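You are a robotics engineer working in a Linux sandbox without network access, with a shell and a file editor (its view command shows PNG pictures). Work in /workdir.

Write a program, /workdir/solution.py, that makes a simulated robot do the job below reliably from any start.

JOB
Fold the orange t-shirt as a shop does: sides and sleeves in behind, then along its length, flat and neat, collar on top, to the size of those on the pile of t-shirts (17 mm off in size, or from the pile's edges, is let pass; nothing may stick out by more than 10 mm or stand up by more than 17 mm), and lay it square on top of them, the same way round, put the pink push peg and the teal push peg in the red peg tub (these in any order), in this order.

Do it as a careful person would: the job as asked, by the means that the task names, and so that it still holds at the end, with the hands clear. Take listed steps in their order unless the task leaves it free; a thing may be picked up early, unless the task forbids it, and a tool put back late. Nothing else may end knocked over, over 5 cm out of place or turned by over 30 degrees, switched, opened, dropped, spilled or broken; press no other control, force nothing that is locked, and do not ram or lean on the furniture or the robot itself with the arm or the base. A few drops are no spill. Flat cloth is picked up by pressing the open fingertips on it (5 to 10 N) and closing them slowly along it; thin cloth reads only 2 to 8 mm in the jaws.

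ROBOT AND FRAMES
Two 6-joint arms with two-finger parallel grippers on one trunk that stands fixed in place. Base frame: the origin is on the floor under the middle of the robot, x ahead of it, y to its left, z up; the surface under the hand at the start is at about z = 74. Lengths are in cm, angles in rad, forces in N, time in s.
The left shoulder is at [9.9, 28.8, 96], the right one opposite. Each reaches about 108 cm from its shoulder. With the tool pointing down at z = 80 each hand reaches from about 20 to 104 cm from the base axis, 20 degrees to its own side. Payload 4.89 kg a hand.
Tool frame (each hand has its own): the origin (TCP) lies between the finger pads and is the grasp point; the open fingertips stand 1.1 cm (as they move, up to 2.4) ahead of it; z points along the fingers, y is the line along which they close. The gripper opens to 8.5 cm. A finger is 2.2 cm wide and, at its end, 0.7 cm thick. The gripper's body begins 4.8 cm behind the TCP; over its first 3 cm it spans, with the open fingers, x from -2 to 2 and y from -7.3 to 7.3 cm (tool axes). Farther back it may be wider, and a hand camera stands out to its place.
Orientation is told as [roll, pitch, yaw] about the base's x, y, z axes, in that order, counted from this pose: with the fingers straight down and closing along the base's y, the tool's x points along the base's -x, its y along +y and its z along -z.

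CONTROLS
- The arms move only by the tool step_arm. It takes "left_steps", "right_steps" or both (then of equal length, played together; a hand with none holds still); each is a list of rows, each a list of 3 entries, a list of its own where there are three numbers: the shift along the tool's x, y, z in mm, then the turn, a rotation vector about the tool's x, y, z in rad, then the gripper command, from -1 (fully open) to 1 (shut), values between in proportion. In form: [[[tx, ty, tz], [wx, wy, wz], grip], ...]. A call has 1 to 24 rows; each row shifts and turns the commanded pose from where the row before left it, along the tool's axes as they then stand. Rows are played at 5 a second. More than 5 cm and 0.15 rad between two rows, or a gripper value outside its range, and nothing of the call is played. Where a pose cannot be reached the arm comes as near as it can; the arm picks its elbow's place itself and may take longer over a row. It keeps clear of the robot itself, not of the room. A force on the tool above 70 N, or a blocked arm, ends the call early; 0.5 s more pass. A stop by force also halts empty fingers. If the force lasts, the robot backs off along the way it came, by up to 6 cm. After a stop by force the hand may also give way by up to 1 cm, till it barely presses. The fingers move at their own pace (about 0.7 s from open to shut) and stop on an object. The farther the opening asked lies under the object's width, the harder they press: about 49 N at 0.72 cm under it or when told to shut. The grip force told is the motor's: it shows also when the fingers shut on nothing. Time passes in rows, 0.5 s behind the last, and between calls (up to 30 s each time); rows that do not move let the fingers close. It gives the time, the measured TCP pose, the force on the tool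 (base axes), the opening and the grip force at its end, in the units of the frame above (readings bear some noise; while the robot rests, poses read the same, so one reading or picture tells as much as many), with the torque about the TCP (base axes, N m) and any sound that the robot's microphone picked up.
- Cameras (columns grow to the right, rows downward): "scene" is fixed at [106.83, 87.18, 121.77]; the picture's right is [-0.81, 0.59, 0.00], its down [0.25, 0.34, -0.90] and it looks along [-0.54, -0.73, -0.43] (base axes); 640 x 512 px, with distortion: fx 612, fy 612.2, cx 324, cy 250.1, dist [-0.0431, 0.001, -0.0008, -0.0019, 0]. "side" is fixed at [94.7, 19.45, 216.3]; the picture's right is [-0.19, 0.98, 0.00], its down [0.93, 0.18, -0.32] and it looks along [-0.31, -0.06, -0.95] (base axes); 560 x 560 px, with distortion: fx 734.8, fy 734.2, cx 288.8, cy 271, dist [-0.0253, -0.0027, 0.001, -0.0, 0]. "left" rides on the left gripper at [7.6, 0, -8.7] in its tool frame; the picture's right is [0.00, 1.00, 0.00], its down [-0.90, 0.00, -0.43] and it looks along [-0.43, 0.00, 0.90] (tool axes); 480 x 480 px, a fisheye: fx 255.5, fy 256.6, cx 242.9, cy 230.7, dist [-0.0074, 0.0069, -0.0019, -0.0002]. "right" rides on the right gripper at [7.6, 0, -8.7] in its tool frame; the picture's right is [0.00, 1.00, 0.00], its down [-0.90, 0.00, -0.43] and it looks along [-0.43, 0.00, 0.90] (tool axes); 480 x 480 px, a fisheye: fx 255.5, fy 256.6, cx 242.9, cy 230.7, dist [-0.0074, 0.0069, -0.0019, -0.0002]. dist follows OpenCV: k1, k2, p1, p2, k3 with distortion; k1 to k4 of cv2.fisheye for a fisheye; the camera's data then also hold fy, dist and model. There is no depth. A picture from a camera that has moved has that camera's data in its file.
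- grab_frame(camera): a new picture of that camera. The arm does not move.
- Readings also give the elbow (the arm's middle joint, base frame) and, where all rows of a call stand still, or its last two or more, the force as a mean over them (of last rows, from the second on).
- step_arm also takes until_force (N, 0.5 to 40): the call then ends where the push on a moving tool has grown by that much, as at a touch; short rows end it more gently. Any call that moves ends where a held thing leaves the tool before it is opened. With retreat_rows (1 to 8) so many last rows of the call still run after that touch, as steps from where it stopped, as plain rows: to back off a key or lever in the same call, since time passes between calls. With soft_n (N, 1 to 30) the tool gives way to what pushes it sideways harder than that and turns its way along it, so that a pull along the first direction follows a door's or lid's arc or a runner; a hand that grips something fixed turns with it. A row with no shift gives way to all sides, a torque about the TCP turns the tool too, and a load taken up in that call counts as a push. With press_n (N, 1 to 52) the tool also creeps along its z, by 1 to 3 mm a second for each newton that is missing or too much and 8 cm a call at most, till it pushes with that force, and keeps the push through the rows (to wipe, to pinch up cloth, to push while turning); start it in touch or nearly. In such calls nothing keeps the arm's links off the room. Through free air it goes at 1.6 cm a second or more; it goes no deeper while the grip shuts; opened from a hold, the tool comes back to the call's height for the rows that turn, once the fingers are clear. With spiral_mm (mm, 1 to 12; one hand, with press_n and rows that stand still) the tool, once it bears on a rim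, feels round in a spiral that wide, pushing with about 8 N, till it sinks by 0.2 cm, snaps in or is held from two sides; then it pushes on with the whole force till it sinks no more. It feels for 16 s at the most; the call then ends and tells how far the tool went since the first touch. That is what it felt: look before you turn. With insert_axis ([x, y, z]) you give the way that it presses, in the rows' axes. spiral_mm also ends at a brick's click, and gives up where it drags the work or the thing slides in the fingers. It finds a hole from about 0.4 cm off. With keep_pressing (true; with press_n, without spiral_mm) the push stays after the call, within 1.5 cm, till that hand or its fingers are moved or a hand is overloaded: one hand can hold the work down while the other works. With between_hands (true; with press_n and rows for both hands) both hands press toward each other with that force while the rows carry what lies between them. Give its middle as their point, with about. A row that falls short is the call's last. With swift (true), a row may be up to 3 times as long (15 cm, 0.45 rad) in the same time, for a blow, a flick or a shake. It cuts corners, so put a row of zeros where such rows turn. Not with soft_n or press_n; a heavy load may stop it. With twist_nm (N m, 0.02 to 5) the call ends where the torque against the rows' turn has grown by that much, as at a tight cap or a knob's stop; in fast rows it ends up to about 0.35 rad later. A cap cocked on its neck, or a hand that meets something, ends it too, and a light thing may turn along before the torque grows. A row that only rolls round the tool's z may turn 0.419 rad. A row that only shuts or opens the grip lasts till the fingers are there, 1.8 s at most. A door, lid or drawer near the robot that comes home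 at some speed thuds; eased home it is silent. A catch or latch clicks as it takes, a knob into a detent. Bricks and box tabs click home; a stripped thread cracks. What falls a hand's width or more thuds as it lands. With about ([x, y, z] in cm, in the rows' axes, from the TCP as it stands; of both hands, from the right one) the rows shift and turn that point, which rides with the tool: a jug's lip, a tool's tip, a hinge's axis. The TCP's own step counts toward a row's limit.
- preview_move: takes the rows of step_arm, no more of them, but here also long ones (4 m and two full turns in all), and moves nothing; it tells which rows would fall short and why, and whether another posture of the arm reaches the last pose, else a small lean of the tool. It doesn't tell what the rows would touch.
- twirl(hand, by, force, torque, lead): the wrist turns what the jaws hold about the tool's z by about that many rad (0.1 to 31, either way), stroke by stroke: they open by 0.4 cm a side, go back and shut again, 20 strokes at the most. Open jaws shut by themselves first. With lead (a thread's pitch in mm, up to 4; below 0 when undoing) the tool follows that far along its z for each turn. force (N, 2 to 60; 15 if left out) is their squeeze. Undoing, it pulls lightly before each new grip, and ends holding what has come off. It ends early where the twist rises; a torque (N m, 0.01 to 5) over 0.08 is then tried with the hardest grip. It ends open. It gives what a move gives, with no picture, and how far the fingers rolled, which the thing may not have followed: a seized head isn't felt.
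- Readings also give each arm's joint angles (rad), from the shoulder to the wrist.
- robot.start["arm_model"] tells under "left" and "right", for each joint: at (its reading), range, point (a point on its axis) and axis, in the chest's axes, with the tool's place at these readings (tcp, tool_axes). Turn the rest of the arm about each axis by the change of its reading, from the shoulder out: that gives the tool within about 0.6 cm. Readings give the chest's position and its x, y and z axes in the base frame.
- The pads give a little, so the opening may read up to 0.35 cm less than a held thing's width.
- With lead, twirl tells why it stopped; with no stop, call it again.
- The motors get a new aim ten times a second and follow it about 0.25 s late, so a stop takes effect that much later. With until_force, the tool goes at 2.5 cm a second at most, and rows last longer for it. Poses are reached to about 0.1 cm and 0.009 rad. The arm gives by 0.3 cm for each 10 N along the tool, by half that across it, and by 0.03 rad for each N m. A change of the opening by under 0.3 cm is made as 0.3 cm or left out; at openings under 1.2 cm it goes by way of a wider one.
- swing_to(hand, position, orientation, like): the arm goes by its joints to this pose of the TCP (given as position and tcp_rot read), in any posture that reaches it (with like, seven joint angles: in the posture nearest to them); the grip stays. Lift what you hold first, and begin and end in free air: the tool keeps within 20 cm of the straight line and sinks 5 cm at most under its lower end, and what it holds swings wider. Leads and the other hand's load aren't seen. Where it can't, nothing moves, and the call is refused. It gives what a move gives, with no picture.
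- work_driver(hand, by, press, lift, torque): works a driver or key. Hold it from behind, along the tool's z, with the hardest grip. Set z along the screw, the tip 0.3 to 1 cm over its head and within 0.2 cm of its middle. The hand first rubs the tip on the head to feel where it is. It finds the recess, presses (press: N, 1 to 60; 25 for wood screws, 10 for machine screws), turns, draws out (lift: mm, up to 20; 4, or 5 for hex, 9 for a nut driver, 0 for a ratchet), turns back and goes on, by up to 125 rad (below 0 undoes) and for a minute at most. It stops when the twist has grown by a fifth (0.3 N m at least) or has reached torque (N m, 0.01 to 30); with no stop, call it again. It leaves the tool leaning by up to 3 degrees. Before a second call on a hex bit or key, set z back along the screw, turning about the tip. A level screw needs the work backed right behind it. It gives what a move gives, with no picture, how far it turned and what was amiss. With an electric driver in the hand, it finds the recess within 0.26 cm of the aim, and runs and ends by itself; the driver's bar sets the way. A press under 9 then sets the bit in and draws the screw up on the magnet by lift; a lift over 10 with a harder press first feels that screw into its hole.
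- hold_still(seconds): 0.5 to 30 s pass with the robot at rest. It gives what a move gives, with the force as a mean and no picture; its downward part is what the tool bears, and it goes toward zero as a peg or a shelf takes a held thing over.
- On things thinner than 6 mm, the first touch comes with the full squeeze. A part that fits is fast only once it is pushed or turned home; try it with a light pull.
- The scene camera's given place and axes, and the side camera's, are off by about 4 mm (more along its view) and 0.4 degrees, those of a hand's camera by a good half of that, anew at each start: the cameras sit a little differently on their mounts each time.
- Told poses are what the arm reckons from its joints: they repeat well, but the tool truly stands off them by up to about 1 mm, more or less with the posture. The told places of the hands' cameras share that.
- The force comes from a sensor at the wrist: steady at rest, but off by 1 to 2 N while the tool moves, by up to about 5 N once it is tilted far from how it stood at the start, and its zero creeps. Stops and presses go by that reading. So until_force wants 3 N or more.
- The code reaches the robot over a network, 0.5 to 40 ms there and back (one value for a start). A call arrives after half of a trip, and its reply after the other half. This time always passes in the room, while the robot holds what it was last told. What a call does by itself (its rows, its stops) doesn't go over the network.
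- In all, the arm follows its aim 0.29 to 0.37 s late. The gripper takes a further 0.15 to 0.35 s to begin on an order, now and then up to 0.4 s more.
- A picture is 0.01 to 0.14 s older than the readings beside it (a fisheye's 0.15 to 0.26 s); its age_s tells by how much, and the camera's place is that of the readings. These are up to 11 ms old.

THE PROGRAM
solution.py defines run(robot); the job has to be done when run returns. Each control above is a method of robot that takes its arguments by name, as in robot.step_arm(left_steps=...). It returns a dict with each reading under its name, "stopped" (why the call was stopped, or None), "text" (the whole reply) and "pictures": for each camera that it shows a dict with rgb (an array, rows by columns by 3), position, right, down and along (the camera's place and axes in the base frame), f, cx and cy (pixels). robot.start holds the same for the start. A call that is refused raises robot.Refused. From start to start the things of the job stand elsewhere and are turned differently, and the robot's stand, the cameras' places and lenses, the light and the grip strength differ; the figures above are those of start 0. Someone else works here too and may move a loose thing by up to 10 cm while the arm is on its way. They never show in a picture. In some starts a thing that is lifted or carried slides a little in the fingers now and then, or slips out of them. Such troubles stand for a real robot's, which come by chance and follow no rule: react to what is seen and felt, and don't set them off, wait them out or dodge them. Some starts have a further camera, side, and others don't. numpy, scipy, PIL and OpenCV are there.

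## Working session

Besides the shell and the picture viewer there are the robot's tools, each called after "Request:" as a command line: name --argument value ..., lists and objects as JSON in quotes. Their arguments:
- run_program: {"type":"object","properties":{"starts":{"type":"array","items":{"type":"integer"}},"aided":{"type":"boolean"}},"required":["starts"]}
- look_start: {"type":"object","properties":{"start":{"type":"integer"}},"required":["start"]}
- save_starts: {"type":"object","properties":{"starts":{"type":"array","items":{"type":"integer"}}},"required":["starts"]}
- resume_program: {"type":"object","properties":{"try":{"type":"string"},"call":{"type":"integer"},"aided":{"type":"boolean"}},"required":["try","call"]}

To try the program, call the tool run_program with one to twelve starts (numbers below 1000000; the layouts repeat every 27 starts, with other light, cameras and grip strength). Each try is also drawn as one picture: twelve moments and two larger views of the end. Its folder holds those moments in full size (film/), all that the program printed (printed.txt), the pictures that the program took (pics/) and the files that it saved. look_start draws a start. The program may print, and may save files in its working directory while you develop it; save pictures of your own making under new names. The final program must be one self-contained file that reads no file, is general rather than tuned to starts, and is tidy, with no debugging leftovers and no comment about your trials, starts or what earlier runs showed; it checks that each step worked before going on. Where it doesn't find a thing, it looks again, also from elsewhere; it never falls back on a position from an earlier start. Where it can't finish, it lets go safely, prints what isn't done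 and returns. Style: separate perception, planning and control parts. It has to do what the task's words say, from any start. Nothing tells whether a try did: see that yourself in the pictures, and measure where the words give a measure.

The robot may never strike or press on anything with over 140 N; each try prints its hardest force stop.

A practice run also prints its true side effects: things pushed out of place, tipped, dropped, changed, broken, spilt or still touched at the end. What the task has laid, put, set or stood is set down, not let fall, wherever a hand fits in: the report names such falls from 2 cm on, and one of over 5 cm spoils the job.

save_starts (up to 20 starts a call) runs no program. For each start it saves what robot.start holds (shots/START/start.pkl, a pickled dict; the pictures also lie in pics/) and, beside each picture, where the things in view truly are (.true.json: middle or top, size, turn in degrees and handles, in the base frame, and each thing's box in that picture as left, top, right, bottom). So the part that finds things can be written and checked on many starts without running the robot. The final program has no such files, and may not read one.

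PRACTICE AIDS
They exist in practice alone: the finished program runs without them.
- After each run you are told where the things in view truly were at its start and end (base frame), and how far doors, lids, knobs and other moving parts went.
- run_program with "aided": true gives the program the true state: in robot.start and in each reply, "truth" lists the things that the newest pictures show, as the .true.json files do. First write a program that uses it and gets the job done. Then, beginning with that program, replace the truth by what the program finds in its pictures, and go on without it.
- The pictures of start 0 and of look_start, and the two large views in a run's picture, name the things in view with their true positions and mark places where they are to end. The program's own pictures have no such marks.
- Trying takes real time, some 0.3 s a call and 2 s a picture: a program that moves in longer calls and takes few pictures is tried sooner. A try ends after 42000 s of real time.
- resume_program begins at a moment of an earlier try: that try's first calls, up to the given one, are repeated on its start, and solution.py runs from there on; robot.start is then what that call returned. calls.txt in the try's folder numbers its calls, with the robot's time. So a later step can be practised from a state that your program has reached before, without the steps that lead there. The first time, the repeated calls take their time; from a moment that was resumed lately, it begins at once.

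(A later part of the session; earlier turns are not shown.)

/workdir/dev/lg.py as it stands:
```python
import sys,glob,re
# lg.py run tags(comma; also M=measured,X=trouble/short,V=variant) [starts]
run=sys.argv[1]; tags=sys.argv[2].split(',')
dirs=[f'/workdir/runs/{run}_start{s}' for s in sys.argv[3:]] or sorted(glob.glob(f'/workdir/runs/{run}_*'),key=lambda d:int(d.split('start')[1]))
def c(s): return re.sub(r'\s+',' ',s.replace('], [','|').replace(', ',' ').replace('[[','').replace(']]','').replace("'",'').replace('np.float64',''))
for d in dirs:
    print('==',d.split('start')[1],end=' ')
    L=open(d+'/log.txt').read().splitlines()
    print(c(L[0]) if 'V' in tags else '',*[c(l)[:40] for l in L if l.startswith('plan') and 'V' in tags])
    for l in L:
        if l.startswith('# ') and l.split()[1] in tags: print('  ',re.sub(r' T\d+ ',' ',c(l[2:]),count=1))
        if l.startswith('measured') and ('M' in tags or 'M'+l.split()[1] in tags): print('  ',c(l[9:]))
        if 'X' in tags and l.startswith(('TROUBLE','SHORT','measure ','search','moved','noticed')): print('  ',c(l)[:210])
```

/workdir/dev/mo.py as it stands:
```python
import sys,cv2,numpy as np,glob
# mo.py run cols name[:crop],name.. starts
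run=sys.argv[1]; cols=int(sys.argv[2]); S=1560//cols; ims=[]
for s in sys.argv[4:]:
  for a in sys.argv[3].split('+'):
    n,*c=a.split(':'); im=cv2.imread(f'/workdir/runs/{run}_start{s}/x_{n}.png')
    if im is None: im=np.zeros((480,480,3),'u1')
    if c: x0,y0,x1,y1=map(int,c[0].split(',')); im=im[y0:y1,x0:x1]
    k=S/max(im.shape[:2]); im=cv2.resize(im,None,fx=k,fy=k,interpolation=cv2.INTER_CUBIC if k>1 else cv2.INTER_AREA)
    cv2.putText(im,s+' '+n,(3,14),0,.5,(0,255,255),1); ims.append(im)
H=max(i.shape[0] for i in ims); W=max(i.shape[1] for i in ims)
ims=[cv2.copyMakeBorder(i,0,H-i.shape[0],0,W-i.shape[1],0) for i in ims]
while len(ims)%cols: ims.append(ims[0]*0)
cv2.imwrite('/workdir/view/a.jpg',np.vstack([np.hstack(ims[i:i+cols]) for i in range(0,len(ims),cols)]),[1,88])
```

View /workdir/view/b.jpg

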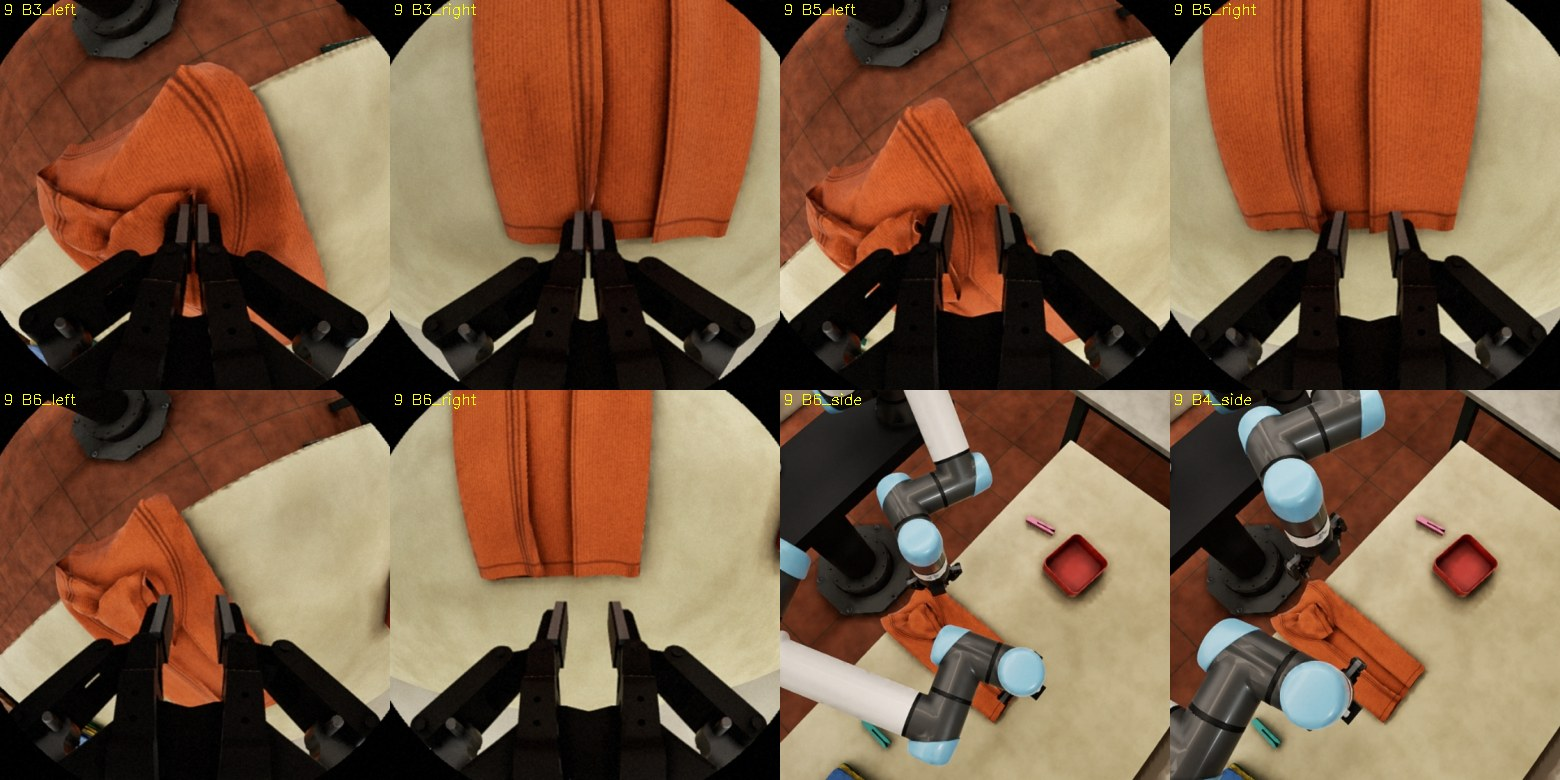

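View /workdir/view/a.jpg

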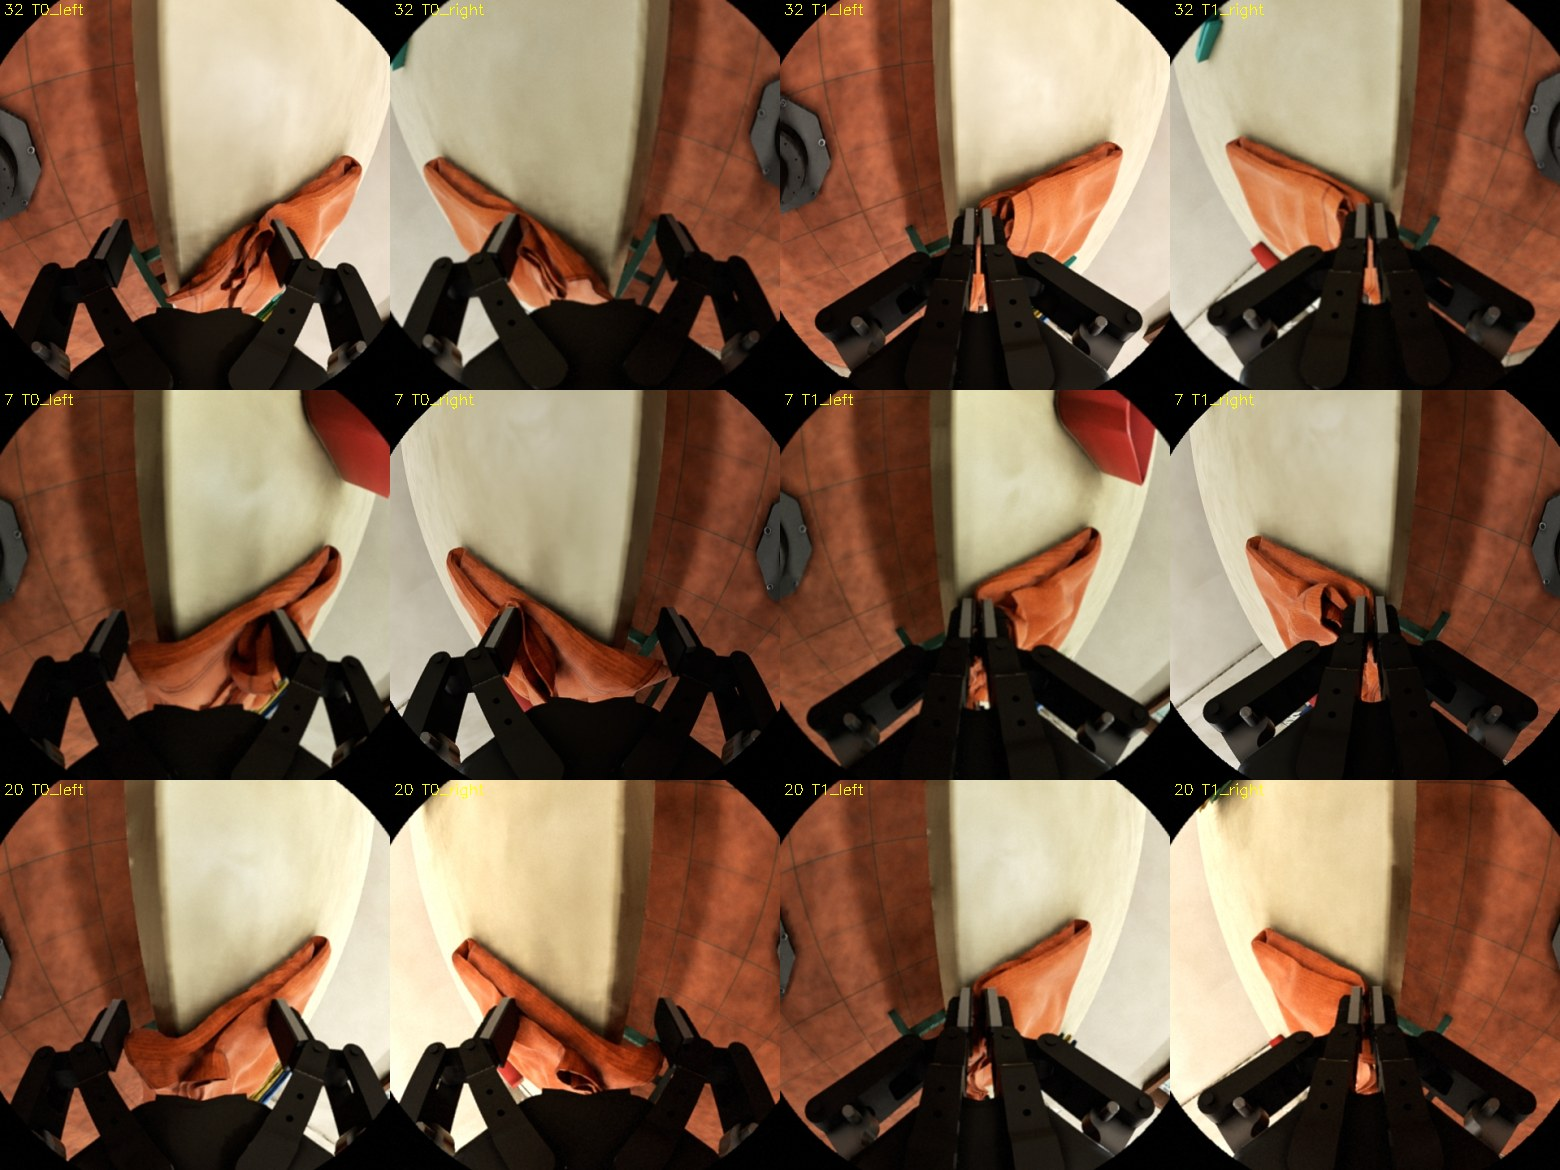

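```bash
cd /workdir; python3 dev/mo.py 017 4 B4_left+B4_right+C1_left+C1_right+C2_left+C2_right+C3_side+C1_side 9; sed -n 50,75p runs/017_start9/log.txt | cut -c1-260; grep -rl "preview_move" dev/*.py runs/00[3-9]*/solution.py | head; cat runs/017_start9/printed.txt | tail -20
```

```text
# B4 T2415 own [[0.8, -2.1, 1.6], [0.8, 2.3, 1.3], [34.8, -2.7, 1.3], [35.5, 6.1, 0.7]] cor [[0.3, 8.8, 0.2], [0.8, -8.9, 0.3], [40.4, -7.3, -2.9], [41.8, 8.9, -1.6]] neck [39.9, 1.7, -4.5] mid [23.3, 0.7, 0.5] top 3.8 0.5
t=96.7  | l [86.57, 8.11, 88.86] [0.0, -0.29, -1.525] F[0.4, -0.1, -0.6] w2.85 g0 | r [87.19, -7.33, 88.94] [-0.003, -0.276, 1.614] F[0.8, -0.2, -0.2] w2.79 g0
t=98.0  | l [86.56, 8.17, 77.97] [0.0, -0.278, -1.525] F[0.5, -0.5, -0.4] w2.85 g0 | r [87.16, -7.37, 77.9] [0.003, -0.283, 1.612] F[1.0, -0.4, -0.5] w2.79 g0
t=99.5  | l [86.53, 7.82, 76.87] [0.0, -0.277, -1.524] F[0.1, -0.2, 1.3] w2.85 g0 | r [87.14, -6.99, 76.82] [0.002, -0.281, 1.612] F[1.2, -0.4, 0.5] w2.79 g0
t=101.5  | l [85.33, 7.73, 76.84] [0.007, -0.279, -1.525] F[2.8, -1.2, 8.0] w0.28 g48 | r [85.85, -7.0, 76.78] [-0.004, -0.283, 1.616] F[3.0, 0.1, 6.7] w0.56 g5
# C1 T2758 own [[1.3, -3.4, 2.7], [1.4, 2.7, 2.3], [34.3, -2.7, 1.3], [35.1, 6.1, 0.6]] cor [[1.5, 8.4, 1.3], [2.0, -9.0, 0.3], [40.7, -7.3, -2.1], [41.7, 8.9, -0.8]] neck [40.1, 1.7, -4.0] mid [23.0, 0.7, 0.6] top 3.7 0.49
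t=102.7  | l [83.99, 7.97, 80.97] [0.084, -0.278, -1.551] F[1.0, -1.3, -0.8] w0.28 g48 | r [84.69, -7.42, 81.05] [-0.086, -0.281, 1.639] F[1.1, 0.3, -0.9] w0.56 g5
t=105.0  | l [67.59, 7.34, 91.55] [0.434, -0.251, -1.648] F[0.4, -2.0, 0.6] w0.28 g48 | r [68.28, -8.11, 91.58] [-0.438, -0.253, 1.729] F[0.4, -0.2, -0.9] w0.56 g5
# C2 T3138 own [[20.8, -2.6, 17.8], [20.2, 3.4, 17.2], [34.3, -2.7, 1.3], [35.1, 6.1, 0.6]] cor [[17.2, 9.5, 1.0], [18.4, -9.0, 1.9], [40.6, -7.3, -2.2], [41.7, 8.9, -0.9]] neck [40.0, 1.7, -4.1] mid [26.4, 0.8, 3.4] top 17.8 0.3
t=108.4  | l [50.69, 6.51, 77.92] [0.674, -0.222, -1.702] F[0.1, -1.7, 1.5] w0.28 g48 | r [51.19, -8.98, 78.03] [-0.67, -0.22, 1.79] F[0.4, -0.4, -1.1] w0.31 g48
# C3 T3524 own [[39.2, -2.2, 3.0], [37.7, 4.8, 3.4], [34.3, -2.7, 0.7], [35.1, 6.1, 0.3]] cor [[20.4, 9.6, 0.7], [21.5, -8.9, 1.0], [41.3, -7.4, -2.1], [42.1, 8.8, -1.2]] neck [40.9, 1.6, -3.4] mid [30.5, 0.9, 1.1] top 3.8 0.27
t=110.8  | l [45.98, 6.32, 85.96] [0.674, -0.222, -1.702] F[0.3, -0.5, 0.2] w2.57 g0 | r [46.76, -9.16, 86.02] [-0.67, -0.222, 1.79] F[0.7, -0.9, -1.7] w2.64 g0
t=114.8  | l [46.0, 6.33, 89.1] [0.674, -0.222, -1.702] F[0.7, -0.8, 0.6] w2.57 g0 | r [83.95, -47.22, 107.56] [0.003, 0.007, -0.002] F[-0.2, -0.2, 0.2] w8.49 g0
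located pile [ 78.32 -46.94] 8.7 ([78.4, -46.8, 79.2], 8.0)
t=116.9  | l [46.0, 6.33, 89.11] [0.674, -0.222, -1.702] F[0.7, -0.9, 0.8] w2.57 g0 | r [73.9, -29.88, 100.85] [-0.002, -0.007, -0.002] F[-0.2, -0.5, 0.0] w8.49 g0
located teal peg [ 67.82 -29.78] 0.0 ([67.7, -29.8, 74.8], 0.0)
t=120.9  | l [51.91, 54.01, 104.38] [-0.002, 0.007, 0.002] F[0.4, -0.3, 0.1] w8.53 g0 | r [73.9, -29.86, 100.86] [0.0, -0.005, -0.002] F[0.1, -0.2, -0.1] w8.49 g0
t=122.6  | l [51.9, 54.0, 104.37] [0.0, 0.007, 0.002] F[0.5, -0.2, 0.0] w8.53 g0 | r [67.83, -29.81, 87.79] [0.0, -0.003, -0.002] F[0.1, -0.2, 0.5] w4.43 g0
t=127.8  | l [51.9, 54.01, 104.38] [0.0, 0.007, 0.002] F[0.4, -0.2, 0.3] w8.53 g0 | r [67.73, -29.79, 76.72] [-0.007, 0.003, -0.002] F[-0.1, 0.4, 0.0] w4.43 g0
t=130.0  | l [51.9, 54.0, 104.37] [0.0, 0.007, 0.002] F[0.5, -0.2, 0.1] w8.53 g0 | r [67.88, -29.75, 76.71] [0.005, 0.003, 0.009] F[0.1, 0.3, 0.2] w1.83 g18
t=133.9  | l [51.9, 54.02, 104.37] [0.0, 0.007, 0.002] F[0.2, 0.0, 0.0] w8.53 g0 | r [67.52, 15.07, 79.03] [-0.002, 0.0, 0.004] F[0.2, -0.5, 0.0] w1.83 g19
t=135.7 stopped in row 3 (right hand): the force on the tool changed by as much as was asked; the commanded pose now lies on the row's line, as far along as the tool got | l [51.9, 54.01, 104.38] [0.0, 0.007, 0.002] F[0.2, -0.1, -0.1] w8.53 g0 | r [67.48, 15.1
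t=137.0  | l [51.9, 54.0, 104.37] [0.0, 0.007, 0.002] F[0.3, -0.1, 0.1] w8.53 g0 | r [67.48, 15.11, 77.11] [-0.002, 0.002, 0.002] F[-0.1, -0.3, 0.2] w3.04 g0
t=138.5  | l [51.91, 54.0, 104.37] [0.0, 0.007, 0.002] F[0.3, -0.1, 0.0] w8.53 g0 | r [67.41, 15.01, 89.47] [-0.002, 0.002, 0.002] F[0.3, -0.1, 0.1] w3.04 g0
t=144.1  | l [69.09, 22.84, 101.64] [0.002, 0.009, 0.002] F[0.0, -0.1, -0.1] w8.53 g0 | r [52.12, -54.04, 104.06] [0.002, -0.002, 0.005] F[0.1, -0.2, -0.2] w8.53 g0
t=145.4  | l [73.33, 15.14, 101.04] [-0.002, -0.009, 0.002] F[-0.1, 0.6, 0.2] w8.53 g0 | r [51.99, -53.97, 104.44] [0.002, -0.002, 0.004] F[0.4, -0.6, -0.3] w8.53 g0
runs/005_start25/solution.py
Stopped because an edge of the shirt is not where it should be. Not done: folding the shirt onto the pile; putting the pink peg in the tub; putting the teal peg in the tub.[ WARN:0@0.052] global loadsave.cpp:275 findDecoder imread_('/workdir/runs/017_start9/x_C1_side.png'): can't open/read file: check file path/integrity
```

View /workdir/view/a.jpg

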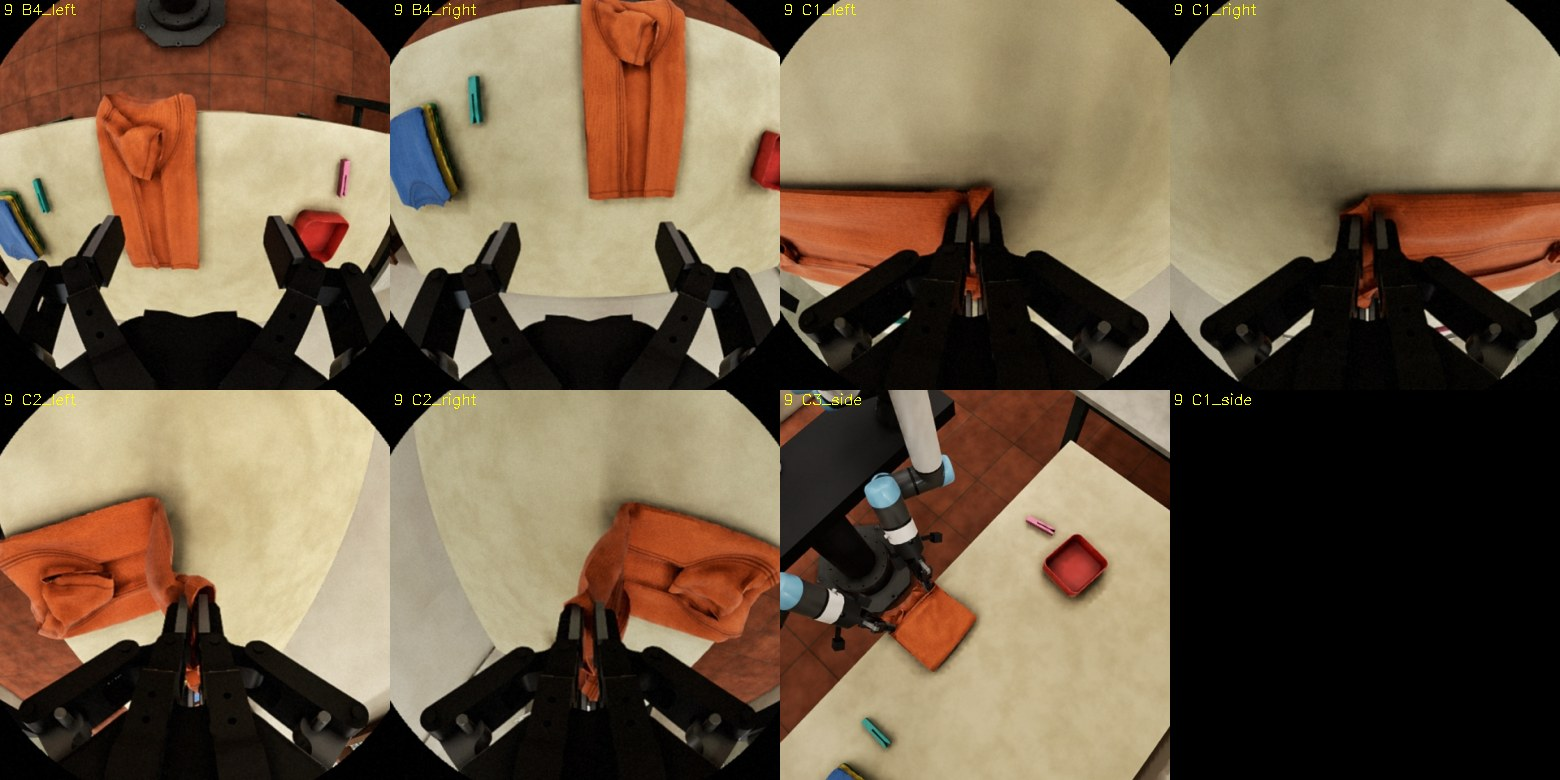

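```bash
cd /workdir; grep -n "preview" runs/005_start25/solution.py | head; ls runs/005_start25; head -c 2500 runs/005_start25/printed.txt; echo; python3 dev/lg.py 017 X | cut -c1-400
```

```text
69:    try: r=b.r.preview_move(**rows); return r
calls.txt
film
film.png
pics
printed.txt
solution.py
{'stopped': None, 'text': 'every row is in reach', 'every row is in reach': '', 'truth': [{'name': 'orange t-shirt', 'centre': [70.6, 2.0, 74.2], 'corners': [[85.9, -21.1, 74.3], [78.0, 28.7, 74.3], [45.1, 14.8, 74.2], [50.3, -18.1, 74.2]], 'top_z': 74.8, 'own_corners': [[45.1, 14.8, 74.2], [50.3, -18.1, 74.2], [85.9, -21.1, 74.3], [78.0, 28.7, 74.3]], 'lies_open': 1.0, 'neck': [90.6, 5.2, 74.2]}, {'name': 'pink push peg', 'centre': [64.9, 44.3, 74.8], 'size': [9.0, 2.0, 1.7], 'yaw': 128.0, 'tilt': 0, 'foot_top_z': [74.0, 75.7]}, {'name': 'red peg tub', 'top': [59.6, 26.4, 74.4], 'size': [12.8, 11.8], 'yaw': -89.0}, {'name': 'teal push peg', 'centre': [48.1, -37.8, 74.8], 'size': [9.0, 2.0, 1.7], 'yaw': 18.0, 'tilt': 0, 'foot_top_z': [74.0, 75.7]}, {'name': 'red peg tub', 'centre': [59.6, 26.4, 76.5], 'size': [14.0, 13.0, 5.0], 'yaw': -89.0, 'tilt': 0, 'foot_top_z': [74.0, 79.0]}, {'name': 'folded blue t-shirt', 'centre': [68.7, -42.5, 79.2], 'size': [18.9, 22.9, 2.1], 'yaw': -93.0, 'tilt': 0, 'foot_top_z': [78.2, 80.2]}, {'name': 'folded yellow t-shirt', 'centre': [69.2, -42.2, 77.1], 'size': [18.9, 22.9, 2.1], 'yaw': -92.0, 'tilt': 0, 'foot_top_z': [75.8, 78.3]}, {'name': 'folded green t-shirt', 'centre': [68.6, -43.0, 75.0], 'size': [18.9, 22.9, 2.1], 'yaw': -95.0, 'tilt': 0, 'foot_top_z': [73.8, 76.2]}], 'pictures': {}}
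6.3 0 1 68 75 0 | every row is in reach
6.3 0 1 68 98 0.6 | every row is in reach
6.3 0 1 42 75.5 0.6 | every row is in reach
6.3 0 1 42 75.5 0.3 | every row is in reach
6.3 0 -1 68 75 0 | every row is in reach
6.3 0 -1 68 98 0.6 | every row is in reach
6.3 0 -1 42 75.5 0.6 | every row is in reach
6.3 0 -1 42 75.5 0.3 | every row is in reach
6.3 0.2 1 68 75 0 | every row is in reach
6.3 0.2 1 68 98 0.6 | every row is in reach
6.3 0.2 1 42 75.5 0.6 | every row is in reach
6.3 0.2 1 42 75.5 0.3 | every row is in reach
6.3 0.2 -1 68 75 0 | every row is in reach
6.3 0.2 -1 68 98 0.6 | every row is in reach
6.3 0.2 -1 42 75.5 0.6 | every row is in reach
6.3 0.2 -1 42 75.5 0.3 | every row is in reach
6.3 0.4 1 68 75 0 | every row is in reach
6.3 0.4 1 68 98 0.6 | every row is in reach
6.3 0.4 1 42 75.5 0.6 | left hand would fall short: row 1 (row 1: the arm would meet the robot's body; short by 0.8 cm and 0.035 rad; another posture of the arm reaches the last pose) right hand would fall short: row 1 (row 1: the arm would meet the robot's body; short by 0.8 cm and 
6.3 0.4 1 42 75.5 0.3 | every row is in reach
6.3 0.4 -1 68 75 0 | every row is
== 0 
== 1 
   TROUBLE the shirts open side cannot be reached
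== 2 
   SHORT 6.7 3 [clock: 179.9 "right hand out of reach approached as far as the arm can: row 2 (row 2: the arm would meet the robots body; short by 2.8 cm and 0.0 rad)" "right joints allow a turn about the tools z 
   SHORT 6.7 2 [clock: 180.8 "right hand out of reach approached as far as the arm can: row 1 (row 1: the arm would meet the robots body; short by 2.7 cm and 0.0 rad)" "right joints allow a turn about the tools z 
   SHORT 6.8 2 [clock: 181.6 "right hand out of reach approached as far as the arm can: row 1 (row 1: the arm would meet the robots body; short by 2.7 cm and 0.0 rad)" "right joints allow a turn about the tools z 
   TROUBLE dev the arms did not get through a move (they fell short)
   search the pile is not seen
   search the pile is not seen
== 5 
   SHORT 5.1 8 [clock: 107.9 "right hand out of reach approached as far as the arm can: row 6 (row 6: the arm would meet the robots body; short by 0.4 cm and 0.0 rad)" "left joints allow a turn about the tools z o
   SHORT 4.7 2 [clock: 108.8 "right hand out of reach approached as far as the arm can: row 1 (row 1: the arm would meet the robots body; short by 2.1 cm and 0.0 rad)" "left joints allow a turn about the tools z o
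== 7 
   search the pile is not seen
   search the pile is not seen
   search the pile is not seen
   noticed pile [ 68.51 -37.93 74. ]
   moved pile
   search the pile is not seen
   search the pile is not seen
   search the pile is not seen
   search the pile is not seen
   search the pile is not seen
   search the pile is not seen
   search the pile is not seen
   search the pile is not seen
   TROUBLE the pile is not seen
   search the pile is not seen
   search the pile is not seen
   search the pile is not seen
   search the pile is not seen
   search the pile is not seen
   TROUBLE the pile is not seen
== 9 
   measure an edge of the shirt is not where it should be
   measure an edge of the shirt is not where it should be
   measure an edge of the shirt is not where it should be
   measure an edge of the shirt is not where it should be
   TROUBLE an edge of the shirt is not where it should be
== 13 
   SHORT 53.2 24 [clock: 37.7 right hand out of reach approached as far as the arm can: row 1 (row 1: the arm would meet the other arm; short by 1.1 cm and 0.017 rad) "left joints allow a turn about the tools z of
== 17 
   moved pile
== 20 
   SHORT 0.9 2 [clock: 185.9 "left joints allow a turn about the tools z of: [2.094 -3.84]" "right joints allow a turn about the tools z of: [4.712 -1.222]" stopped in row 2 (left hand): the held thing left the to
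== 24 
   noticed pile [ 83.02 -26.31 74. ]
   TROUBLE dev there is no free way for the arms
   noticed pile [ 89.68 -42.71 74. ]
== 32 
   measure an edge of the shirt is not where it should be
   measure an edge of the shirt is not where it should be
== 59 
   SHORT 54.1 24 [clock: 38.1 left hand out of reach approached as far as the arm can: row 1 (row 1: the arm would meet the other arm; short by 1.5 cm and 0.035 rad) "left joints allow a turn about the tools z of:
   SHORT 53.2 24 [clock: 39.0 left hand out of reach approached as far as the arm can: row 1 (row 1: the arm would meet the other arm; short by 0.7 cm and 0.017 rad) "left joints allow a turn about the tools z of:
   SHORT 55.2 24 [clock: 40.0 left hand out of reach approached as far as the arm can: row 1 (row 1: the arm would meet the other arm; short by 2.3 cm and 0.052 rad) "left joints allow a turn about the tools z of:
   TROUBLE the arms did not get through a move (they fell short)
```

```bash
cd /workdir; for s in 32 7 5 0 2 20 13 17 24; do echo "== $s"; awk '/^# C4/{f=1} /^# T2/{f=0} f' runs/017_start$s/log.txt | grep -E "^t=" | cut -c1-250; done
```

```text
== 32
t=100.7  | l [36.95, 12.64, 88.37] [0.611, -0.159, -1.675] F[-1.3, -1.5, -1.4] w8.53 g0 | r [37.11, -3.64, 88.46] [-0.617, -0.22, 1.709] F[-0.4, 0.3, 1.2] w8.53 g0
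t=103.0  | l [42.93, 12.57, 73.19] [0.625, -0.164, -1.679] F[-3.6, -0.8, 5.2] w8.53 g0 | r [43.01, -3.79, 73.04] [-0.612, -0.225, 1.714] F[-1.4, 0.9, 2.5] w8.53 g0
t=106.6  | l [40.69, 12.66, 76.76] [0.599, -0.168, -1.674] F[-0.2, -0.6, 2.5] w0.19 g47 | r [40.59, -3.81, 76.85] [-0.618, -0.218, 1.71] F[0.2, 1.4, 3.0] w0.24 g47
t=107.9  | l [42.19, 12.84, 81.38] [0.518, -0.234, -1.672] F[-1.0, -0.7, -1.4] w0.19 g47 | r [42.37, -3.64, 81.41] [-0.517, -0.171, 1.681] F[-0.4, 1.0, 0.7] w0.24 g47
t=113.6  | l [50.09, -34.14, 101.94] [0.148, -0.288, -1.136] F[-0.3, 0.1, -0.5] w0.19 g46 | r [57.65, -48.6, 101.8] [-0.145, -0.204, 2.07] F[0.0, 1.4, 0.1] w0.24 g47
t=114.7  | l [49.12, -40.31, 102.04] [0.159, -0.293, -1.078] F[-0.3, 0.0, -0.9] w0.19 g46 | r [57.54, -54.52, 102.06] [-0.148, -0.194, 2.136] F[0.5, 1.5, 0.1] w0.24 g47
== 7
t=112.8  | l [36.68, 8.79, 88.58] [0.684, -0.157, -1.681] F[-2.0, -1.9, -1.1] w8.52 g0 | r [36.52, -8.28, 88.55] [-0.684, -0.159, 1.719] F[0.0, -3.1, 0.6] w8.52 g0
t=115.1  | l [42.61, 9.03, 73.86] [0.679, -0.155, -1.677] F[-2.3, -1.5, -1.4] w8.52 g0 | r [42.61, -8.04, 73.82] [-0.679, -0.157, 1.717] F[-0.7, -2.8, 0.5] w8.52 g0
t=117.9  | l [40.35, 8.92, 76.83] [0.682, -0.159, -1.679] F[-1.0, -1.6, 1.7] w0.40 g56 | r [40.17, -8.16, 76.75] [-0.686, -0.157, 1.71] F[0.7, -2.8, 1.8] w0.36 g57
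t=119.1  | l [41.83, 9.17, 81.83] [0.578, -0.225, -1.676] F[-2.0, -1.6, -1.7] w0.40 g57 | r [42.24, -8.01, 81.84] [-0.569, -0.166, 1.702] F[-0.4, -2.4, -0.5] w0.36 g56
t=124.6  | l [54.74, -24.11, 103.62] [0.166, -0.274, -1.297] F[-0.9, -0.9, -1.3] w0.36 g56 | r [59.62, -40.2, 103.61] [-0.159, -0.215, 1.904] F[-0.3, -0.3, -0.1] w0.33 g56
t=126.2  | l [52.52, -39.17, 103.66] [0.173, -0.325, -1.171] F[-0.9, -1.1, -0.9] w0.36 g57 | r [60.02, -54.83, 103.64] [-0.15, -0.197, 2.046] F[-0.2, -0.2, -0.4] w0.33 g57
== 5
t=106.0  | l [36.24, 11.92, 88.58] [0.682, -0.158, -1.634] F[1.0, 1.8, 0.2] w8.48 g0 | r [36.15, -4.81, 88.61] [-0.679, -0.21, 1.777] F[-1.0, 0.1, -0.5] w8.52 g0
t=107.9  | l [37.22, 11.93, 73.88] [0.679, -0.157, -1.63] F[0.1, 1.7, 0.8] w8.48 g0 | r [37.35, -4.73, 74.29] [-0.688, -0.208, 1.787] F[-1.4, 0.4, -0.1] w8.52 g0
t=108.8  | l [39.8, 12.11, 73.84] [0.677, -0.157, -1.63] F[-0.2, 1.8, 0.2] w8.48 g0 | r [37.75, -4.7, 74.15] [-0.688, -0.208, 1.787] F[-1.3, 0.8, -0.2] w8.52 g0
t=109.8  | l [42.41, 12.32, 73.88] [0.679, -0.159, -1.63] F[0.2, 1.9, 0.2] w8.48 g0 | r [42.38, -4.42, 73.96] [-0.688, -0.217, 1.778] F[-1.1, 0.4, -0.6] w8.52 g0
t=112.7  | l [39.97, 12.15, 76.95] [0.69, -0.162, -1.634] F[2.1, 2.0, 5.7] w0.85 g48 | r [40.11, -4.38, 76.87] [-0.684, -0.21, 1.782] F[0.0, 0.5, 2.3] w0.68 g18
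t=113.9  | l [41.29, 12.33, 81.37] [0.569, -0.22, -1.627] F[0.5, 1.5, -0.7] w0.81 g48 | r [42.26, -4.28, 81.54] [-0.569, -0.168, 1.745] F[-1.0, 0.9, -0.6] w0.68 g16
t=120.3  | l [51.23, -27.74, 102.87] [0.157, -0.298, -1.19] F[0.1, 1.1, -1.2] w0.81 g46 | r [58.03, -42.71, 102.73] [-0.148, -0.199, 2.023] F[-0.2, -0.2, -0.6] w0.68 g16
t=121.8  | l [49.31, -40.38, 102.81] [0.155, -0.325, -1.079] F[0.6, 1.5, -0.8] w0.81 g46 | r [57.86, -54.81, 102.78] [-0.16, -0.196, 2.133] F[0.0, 0.0, -0.3] w0.68 g17
== 0
t=111.2  | l [41.46, 13.7, 88.8] [0.737, -0.202, -1.738] F[0.6, -0.4, 0.5] w8.47 g0 | r [41.2, -3.28, 88.68] [-0.728, -0.145, 1.693] F[-0.3, -0.6, 0.1] w8.53 g0
t=113.5  | l [47.43, 13.65, 74.82] [0.737, -0.204, -1.738] F[0.2, -0.4, 0.1] w8.47 g0 | r [47.45, -3.11, 74.78] [-0.729, -0.15, 1.691] F[-0.6, 0.2, 0.3] w8.53 g0
t=117.0  | l [45.3, 13.71, 76.8] [0.737, -0.21, -1.738] F[1.6, -0.8, 4.9] w0.68 g40 | r [45.12, -3.19, 76.69] [-0.728, -0.154, 1.688] F[0.9, -0.2, 2.5] w0.68 g30
t=118.2  | l [47.07, 13.54, 81.47] [0.607, -0.216, -1.716] F[0.4, -0.4, 0.1] w0.65 g39 | r [46.82, -3.12, 81.46] [-0.613, -0.16, 1.67] F[-0.1, 0.0, -0.4] w0.65 g30
t=123.7  | l [58.29, -27.47, 102.7] [0.189, -0.373, -1.206] F[-0.3, -0.2, 0.1] w0.65 g38 | r [65.42, -42.69, 102.69] [-0.154, -0.206, 2.023] F[-0.7, 0.3, 0.1] w0.65 g29
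t=125.5  | l [57.01, -40.01, 102.86] [0.17, -0.45, -1.07] F[0.3, -0.1, 0.2] w0.65 g38 | r [66.05, -54.67, 102.58] [-0.155, -0.197, 2.159] F[-0.4, 0.6, 0.0] w0.65 g29
== 2
t=143.5  | l [36.46, 9.82, 88.67] [0.682, -0.155, -1.667] F[0.2, -0.6, 0.7] w8.51 g0 | r [36.4, -7.61, 88.66] [-0.675, -0.152, 1.733] F[1.3, 1.0, 0.0] w8.47 g0
t=145.8  | l [42.51, 10.08, 73.81] [0.679, -0.154, -1.656] F[-0.8, -0.7, 0.5] w8.51 g0 | r [42.63, -7.28, 73.87] [-0.677, -0.154, 1.731] F[1.8, 0.6, 0.1] w8.47 g0
t=149.2  | l [40.32, 10.03, 76.96] [0.688, -0.161, -1.665] F[0.9, -0.5, 2.9] w0.70 g48 | r [40.33, -7.34, 76.78] [-0.683, -0.159, 1.728] F[1.8, 1.3, 1.7] w0.59 g12
t=150.4  | l [41.67, 10.1, 81.1] [0.569, -0.171, -1.644] F[-0.1, -0.5, -1.0] w0.70 g47 | r [42.28, -7.32, 81.28] [-0.572, -0.168, 1.711] F[0.5, 1.0, -0.2] w0.59 g10
t=155.4  | l [46.78, -26.62, 101.67] [0.148, -0.194, -1.976] F[-0.3, 0.3, -1.1] w0.67 g47 | r [40.38, -42.61, 101.72] [-0.152, -0.203, 1.22] F[0.7, 0.3, -0.3] w0.55 g10
== 20
t=139.8  | l [41.25, 10.99, 88.77] [0.723, -0.155, -1.703] F[1.5, 1.6, 1.4] w8.48 g0 | r [41.1, -7.02, 88.81] [-0.73, -0.148, 1.704] F[1.4, 2.4, 1.2] w8.52 g0
t=142.1  | l [47.47, 10.93, 74.02] [0.728, -0.148, -1.704] F[0.0, 1.5, 1.1] w8.48 g0 | r [47.35, -6.78, 73.93] [-0.728, -0.15, 1.704] F[0.3, 2.9, 1.5] w8.52 g0
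t=144.9  | l [45.07, 11.0, 76.73] [0.736, -0.152, -1.705] F[2.4, 1.8, 4.5] w0.72 g27 | r [45.07, -6.85, 76.75] [-0.727, -0.154, 1.701] F[1.9, 2.2, 4.1] w0.44 g51
t=146.3  | l [46.94, 11.01, 81.64] [0.606, -0.162, -1.684] F[0.5, 1.0, 0.3] w0.72 g26 | r [46.93, -6.82, 81.61] [-0.615, -0.164, 1.682] F[0.3, 2.2, 1.2] w0.44 g51
t=152.0  | l [55.7, -25.13, 103.27] [0.155, -0.201, -1.609] F[0.0, 1.1, 0.2] w0.72 g26 | r [56.01, -42.91, 103.22] [-0.148, -0.197, 1.607] F[-0.8, 1.6, -0.3] w0.44 g51
== 13
t=146.5  | l [41.57, 4.29, 88.78] [0.73, -0.15, -1.756] F[-0.2, 0.5, 0.4] w8.51 g0 | r [41.7, -13.6, 88.73] [-0.731, -0.148, 1.649] F[2.3, -0.4, -0.7] w8.51 g0
t=148.8  | l [47.65, 4.0, 74.04] [0.728, -0.15, -1.756] F[-0.1, 0.7, 0.1] w8.51 g0 | r [47.65, -13.77, 74.0] [-0.731, -0.15, 1.649] F[1.5, -0.3, -0.6] w8.51 g0
t=152.5  | l [46.01, 4.03, 76.67] [0.736, -0.152, -1.757] F[0.9, 0.4, 3.5] w0.72 g50 | r [46.08, -13.76, 76.64] [-0.733, -0.15, 1.655] F[2.6, -0.6, 1.0] w0.61 g11
t=153.7  | l [47.57, 3.95, 81.64] [0.618, -0.164, -1.736] F[-0.3, 0.2, 0.1] w0.68 g48 | r [46.67, -13.78, 81.61] [-0.614, -0.166, 1.635] F[1.7, -0.4, -1.3] w0.61 g9
t=160.2  | l [57.74, -34.14, 103.17] [0.159, -0.422, -1.082] F[0.2, 0.0, -0.8] w0.68 g48 | r [66.98, -49.3, 103.3] [-0.143, -0.19, 2.143] F[0.1, 0.4, 0.0] w0.55 g9
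t=161.3  | l [56.55, -40.4, 103.28] [0.143, -0.468, -0.975] F[1.2, -0.2, -0.9] w0.68 g47 | r [67.52, -55.11, 103.22] [-0.162, -0.201, 2.248] F[0.0, 0.4, 0.1] w0.55 g10
== 17
t=146.4  | l [50.56, 9.27, 89.12] [0.913, -0.126, -1.749] F[0.9, 0.9, -2.2] w8.53 g0 | r [50.4, -7.51, 89.31] [-0.909, -0.131, 1.704] F[0.1, 0.5, -0.4] w8.53 g0
t=148.6  | l [56.54, 9.16, 74.42] [0.909, -0.125, -1.756] F[0.1, 0.8, -2.5] w8.53 g0 | r [56.58, -7.68, 74.25] [-0.906, -0.122, 1.703] F[-0.6, 1.1, -0.5] w8.53 g0
t=152.3  | l [54.66, 9.24, 76.42] [0.92, -0.122, -1.751] F[1.8, 0.9, 1.6] w0.75 g48 | r [54.57, -7.66, 76.4] [-0.915, -0.124, 1.709] F[-1.9, 0.9, 2.2] w0.73 g43
t=153.5  | l [56.61, 9.17, 81.03] [0.759, -0.143, -1.728] F[0.6, 1.3, -2.4] w0.75 g47 | r [56.35, -7.78, 81.18] [-0.772, -0.192, 1.705] F[-0.2, 1.6, -0.8] w0.68 g43
t=158.3  | l [58.12, -22.41, 102.33] [0.15, -0.255, -1.569] F[0.4, 0.1, -1.4] w0.73 g45 | r [58.84, -39.42, 102.2] [-0.155, -0.204, 1.641] F[0.2, 0.5, -1.3] w0.65 g40
== 24
t=135.8  | l [45.46, 7.52, 89.11] [0.909, -0.124, -1.759] F[0.7, -1.1, 0.2] w8.51 g0 | r [45.47, -10.37, 89.14] [-0.904, -0.124, 1.702] F[2.6, 0.5, 0.6] w8.51 g0
t=138.1  | l [51.62, 7.34, 74.99] [0.907, -0.124, -1.749] F[0.2, -1.0, 0.8] w8.51 g0 | r [51.48, -10.52, 74.97] [-0.913, -0.126, 1.702] F[2.2, 0.7, 0.0] w8.51 g0
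t=140.8  | l [49.64, 7.4, 76.4] [0.915, -0.126, -1.756] F[1.5, -1.4, 3.3] w0.73 g22 | r [49.58, -10.37, 76.4] [-0.916, -0.126, 1.707] F[2.3, 0.0, 2.4] w0.49 g58
t=142.0  | l [51.66, 7.35, 81.2] [0.765, -0.148, -1.735] F[0.0, -1.0, 0.1] w0.69 g21 | r [51.16, -10.42, 81.18] [-0.768, -0.143, 1.684] F[1.7, 0.9, -0.4] w0.49 g58
t=145.2  | l [68.63, -3.45, 102.54] [0.152, -0.19, -1.571] F[-0.5, -0.4, -1.0] w0.69 g21 | r [69.44, -21.05, 102.58] [-0.159, -0.196, 1.635] F[0.4, 0.9, -0.4] w0.49 g58
```

```bash
cd /workdir; cat dev/off.py; for s in 59 13; do grep -n -B4 -A3 "^SHORT" runs/017_start$s/log.txt | cut -c1-700 | head -24; done; sed -n 55,100p runs/005_start25/solution.py
```

```text
import sys,json,glob,numpy as np,cv2,importlib.util
sp=importlib.util.spec_from_file_location('sol','/workdir/solution.py'); m=importlib.util.module_from_spec(sp); sp.loader.exec_module(m)
def cam(p):
    c=json.load(open(p[:-4]+'.json')); c['rgb']=cv2.imread(p)[...,::-1]; return c
def pic(p): return m.Picture(cam(p))
def plan(d):
    import re
    l=[l for l in open(d+'/log.txt') if l.startswith('plan')][-1]; n=[float(x) for x in re.findall(r'-?\d+\.?\d*',l)]
    edge=m.Frame((n[4],0),n[5]); return edge,m.Frame(n[1:3],n[5]+np.pi),int(n[0])
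def plot(pts,F,u0=20,half=26,S=390,txt=''):
    im=np.full((S,S,3),255,'u1'); k=S/half/2
    for g in range(-50,60,5): cv2.line(im,(0,int(S/2-(g-u0)*k)),(S,int(S/2-(g-u0)*k)),(225,)*3); cv2.line(im,(int(S/2-g*k),0),(int(S/2-g*k),S),(225,)*3)
    for P,col in zip(pts,((0,0,255),(255,0,0),(0,150,0),(0,0,0))):
        for u,v in F.local(P): cv2.circle(im,(int(S/2-v*k),int(S/2-(u-u0)*k)),0,col)
    cv2.putText(im,txt,(3,14),0,.5,(0,0,0),1); return im
12-t=33.4  | l [54.96, 33.08, 111.92] [0.004, -0.002, -1.391] F[-0.7, -0.5, -0.9] w0.44 g5 | r [61.88, -5.15, 112.21] [0.002, -0.152, 1.749] F[0.3, 0.2, 0.0] w0.41 g5
13-t=36.9  | l [76.51, 41.11, 112.03] [0.002, 0.12, -2.725] F[-1.2, 0.7, -0.7] w0.32 g54 | r [39.01, 29.98, 111.9] [0.349, -0.293, 0.22] F[0.4, -1.5, 0.1] w0.27 g54
14-# A2 T1429 own [[0.4, -35.5, 10.9], [2.0, -38.0, 30.2], [35.7, -29.0, 22.6], [32.0, -24.3, 2.0]] cor [[0.4, -35.5, 10.9], [2.1, -38.3, 31.4], [43.3, -26.1, 22.2], [43.6, -24.7, 31.5]] neck [42.5, -26.0, 26.1] mid [23.3, -30.3, 24.0] top 37.1 0.13
15-t=38.1  | l [76.53, 41.03, 111.96] [0.002, 0.12, -2.725] F[-1.8, 0.3, -0.3] w0.32 g54 | r [39.02, 29.83, 111.01] [0.391, -0.293, 0.182] F[0.2, -1.5, 0.1] w0.27 g54
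16:SHORT 54.1 24 ['clock: 38.1', 'left hand out of reach, approached as far as the arm can: row 1 (row 1: the arm would meet the other arm; short by 1.5 cm and 0.035 rad)', "left joints allow a turn about the tool's z of: [0.175, -5.934]", "right joints allow a turn about the tool's z of: [2.269, -3.665]"]
17-t=39.0  | l [76.69, 40.37, 111.45] [-0.002, 0.099, -2.731] F[-0.9, 1.1, -0.6] w0.32 g54 | r [38.92, 29.9, 110.98] [0.391, -0.293, 0.182] F[0.0, -1.3, 0.5] w0.27 g53
18:SHORT 53.2 24 ['clock: 39.0', 'left hand out of reach, approached as far as the arm can: row 1 (row 1: the arm would meet the other arm; short by 0.7 cm and 0.017 rad)', "left joints allow a turn about the tool's z of: [0.0, -5.934]", "right joints allow a turn about the tool's z of: [2.269, -3.665]"]
19-t=40.0  | l [76.69, 40.38, 111.46] [-0.002, 0.099, -2.731] F[-0.8, 1.1, -0.5] w0.32 g54 | r [38.95, 29.69, 110.03] [0.435, -0.293, 0.132] F[0.4, -1.5, 0.6] w0.27 g54
20:SHORT 55.2 24 ['clock: 40.0', 'left hand out of reach, approached as far as the arm can: row 1 (row 1: the arm would meet the other arm; short by 2.3 cm and 0.052 rad)', "left joints allow a turn about the tool's z of: [0.175, -5.934]", "right joints allow a turn about the tool's z of: [2.269, -3.84]"]
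21-TROUBLE the arms did not get through a move (they fell short)
22-Traceback (most recent call last):
23-  File "solution.py", line 1287, in attempt
12-t=33.2  | l [59.92, 5.2, 112.23] [-0.002, -0.182, -1.391] F[0.7, 0.5, -0.5] w0.29 g54 | r [66.5, -32.82, 112.04] [-0.002, -0.001, 1.747] F[-0.3, 0.4, 0.1] w0.32 g55
13-t=36.4  | l [43.26, -29.72, 111.84] [-0.426, -0.29, -0.186] F[0.2, 0.3, -1.4] w0.29 g55 | r [81.05, -40.22, 112.16] [-0.004, 0.065, 2.745] F[-0.7, 0.3, 0.1] w0.32 g55
14-# A2 T1234 own [[1.7, 38.2, 30.5], [1.0, 35.7, 11.0], [34.0, 30.2, 2.4], [34.8, 31.5, 23.7]] cor [[1.0, 35.3, 12.1], [43.1, 24.6, 31.1], [44.5, 29.8, 22.4], [1.7, 38.2, 31.7]] neck [42.9, 27.9, 26.5] mid [23.7, 31.6, 24.4] top 37.4 0.17
15-t=37.7  | l [43.3, -29.23, 110.9] [-0.459, -0.293, -0.154] F[0.0, 1.2, -0.9] w0.29 g54 | r [81.1, -39.73, 111.68] [0.004, 0.052, 2.752] F[-0.7, -0.1, -0.2] w0.32 g55
16:SHORT 53.2 24 ['clock: 37.7', 'right hand out of reach, approached as far as the arm can: row 1 (row 1: the arm would meet the other arm; short by 1.1 cm and 0.017 rad)', "left joints allow a turn about the tool's z of: [3.665, -0.524]", "right joints allow a turn about the tool's z of: [5.934, -0.175]"]
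17-t=43.2  | l [43.09, 1.53, 80.35] [-0.341, -0.159, 0.03] F[-0.3, 0.0, -0.7] w0.29 g54 | r [81.95, 1.76, 80.47] [0.299, 0.063, -3.128] F[-0.5, -0.3, 0.4] w0.32 g54
18-t=44.3  | l [43.21, 4.4, 77.61] [-0.408, -0.145, 0.028] F[1.6, 0.5, -0.6] w0.29 g55 | r [81.85, 4.28, 77.75] [0.328, 0.129, -3.119] F[-0.3, 0.0, 0.2] w0.32 g54
19-# A3 T1629 own [[0.0, -2.2, 1.2], [-0.0, 14.3, 0.2], [34.3, 24.1, 0.2], [35.1, 5.4, 0.8]] cor [[-0.1, 15.5, 0.2], [0.1, -8.1, 1.7], [42.6, -7.8, 1.1], [33.4, 25.0, 0.2]] neck [42.6, 0.7, -1.4] mid [23.0, 2.9, 0.5] top 2.8 0.75
SIDE={'left':1,'right':-1}; TIP=2.4
def stretch(h,p,R):
    W=p-24.2*R[:,2]-np.array([6,42*SIDE[h],96.]); d=np.hypot(*W[:2]); rho=np.sqrt(max(d*d-13.4**2,1))
    a=np.arctan2(W[1],W[0])+SIDE[h]*np.arcsin(13.4/d); e=np.array([np.cos(a),np.sin(a),0])
    t=np.arctan2(R[:,2]@e,-R[2,2])
    return np.hypot(rho-10*np.cos(t),W[2]-10*np.sin(t))
def tip(p,R,w): return (p-TIP*R[:,2],R,w)
def prev(b,goals):
    rows={}
    for h,path in goals.items():
        p,R=b.pose(h); out=[]
        for q,Q,w in path:
            out.append([(R.T@(q-p)*10).tolist(),Rot.from_matrix(R.T@Q).as_rotvec().tolist(),gcmd(w)]); p,R=q,Q
        rows[h+'_steps']=out
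    try: r=b.r.preview_move(**rows); return r
    except b.r.Refused as e: return {'text':'REFUSED '+str(e)}
def run(robot):
    b=Bot(robot); X=np.array([1.,0,0]); Y=np.array([0,1.,0]); first=True
    for gap in(6.3,):
      for lean in(0,.2,.4):
       for cam in (1,-1):
        for x,z,r in((68,75,0),(68,98,.6),(42,75.5,.6),(42,75.5,.3)):
            g={h:[tip(np.array([x,s*(gap+12),z+3.]),turn(Y,-r)@turn(X,-s*lean)@down(-cam*s*np.pi/2),0),tip(np.array([x,s*gap,z]),turn(Y,-r)@turn(X,-s*lean)@down(-cam*s*np.pi/2),0)] for h,s in SIDE.items()}
            o=prev(b,g)
            if first: print(o); first=False
            print(gap,lean,cam,x,z,r,'|',o['text'][:260].replace('\n',' '))
    b.go({'left':(np.array([55,45,105.]),None,8.5)})
    for x in (40,):
      for y in(10,-15):
        for t in(.8,1.05):
          for cam in(1,-1):
            R=turn(Y,-t)@down(cam*np.pi/2)
            o=prev(b,{'right':[tip(np.array([x,y,90.]),R,4),tip(np.array([x,y,75.]),R,4)]}); print(x,y,t,cam,'|',o['text'][:260].replace('\n',' '))
```

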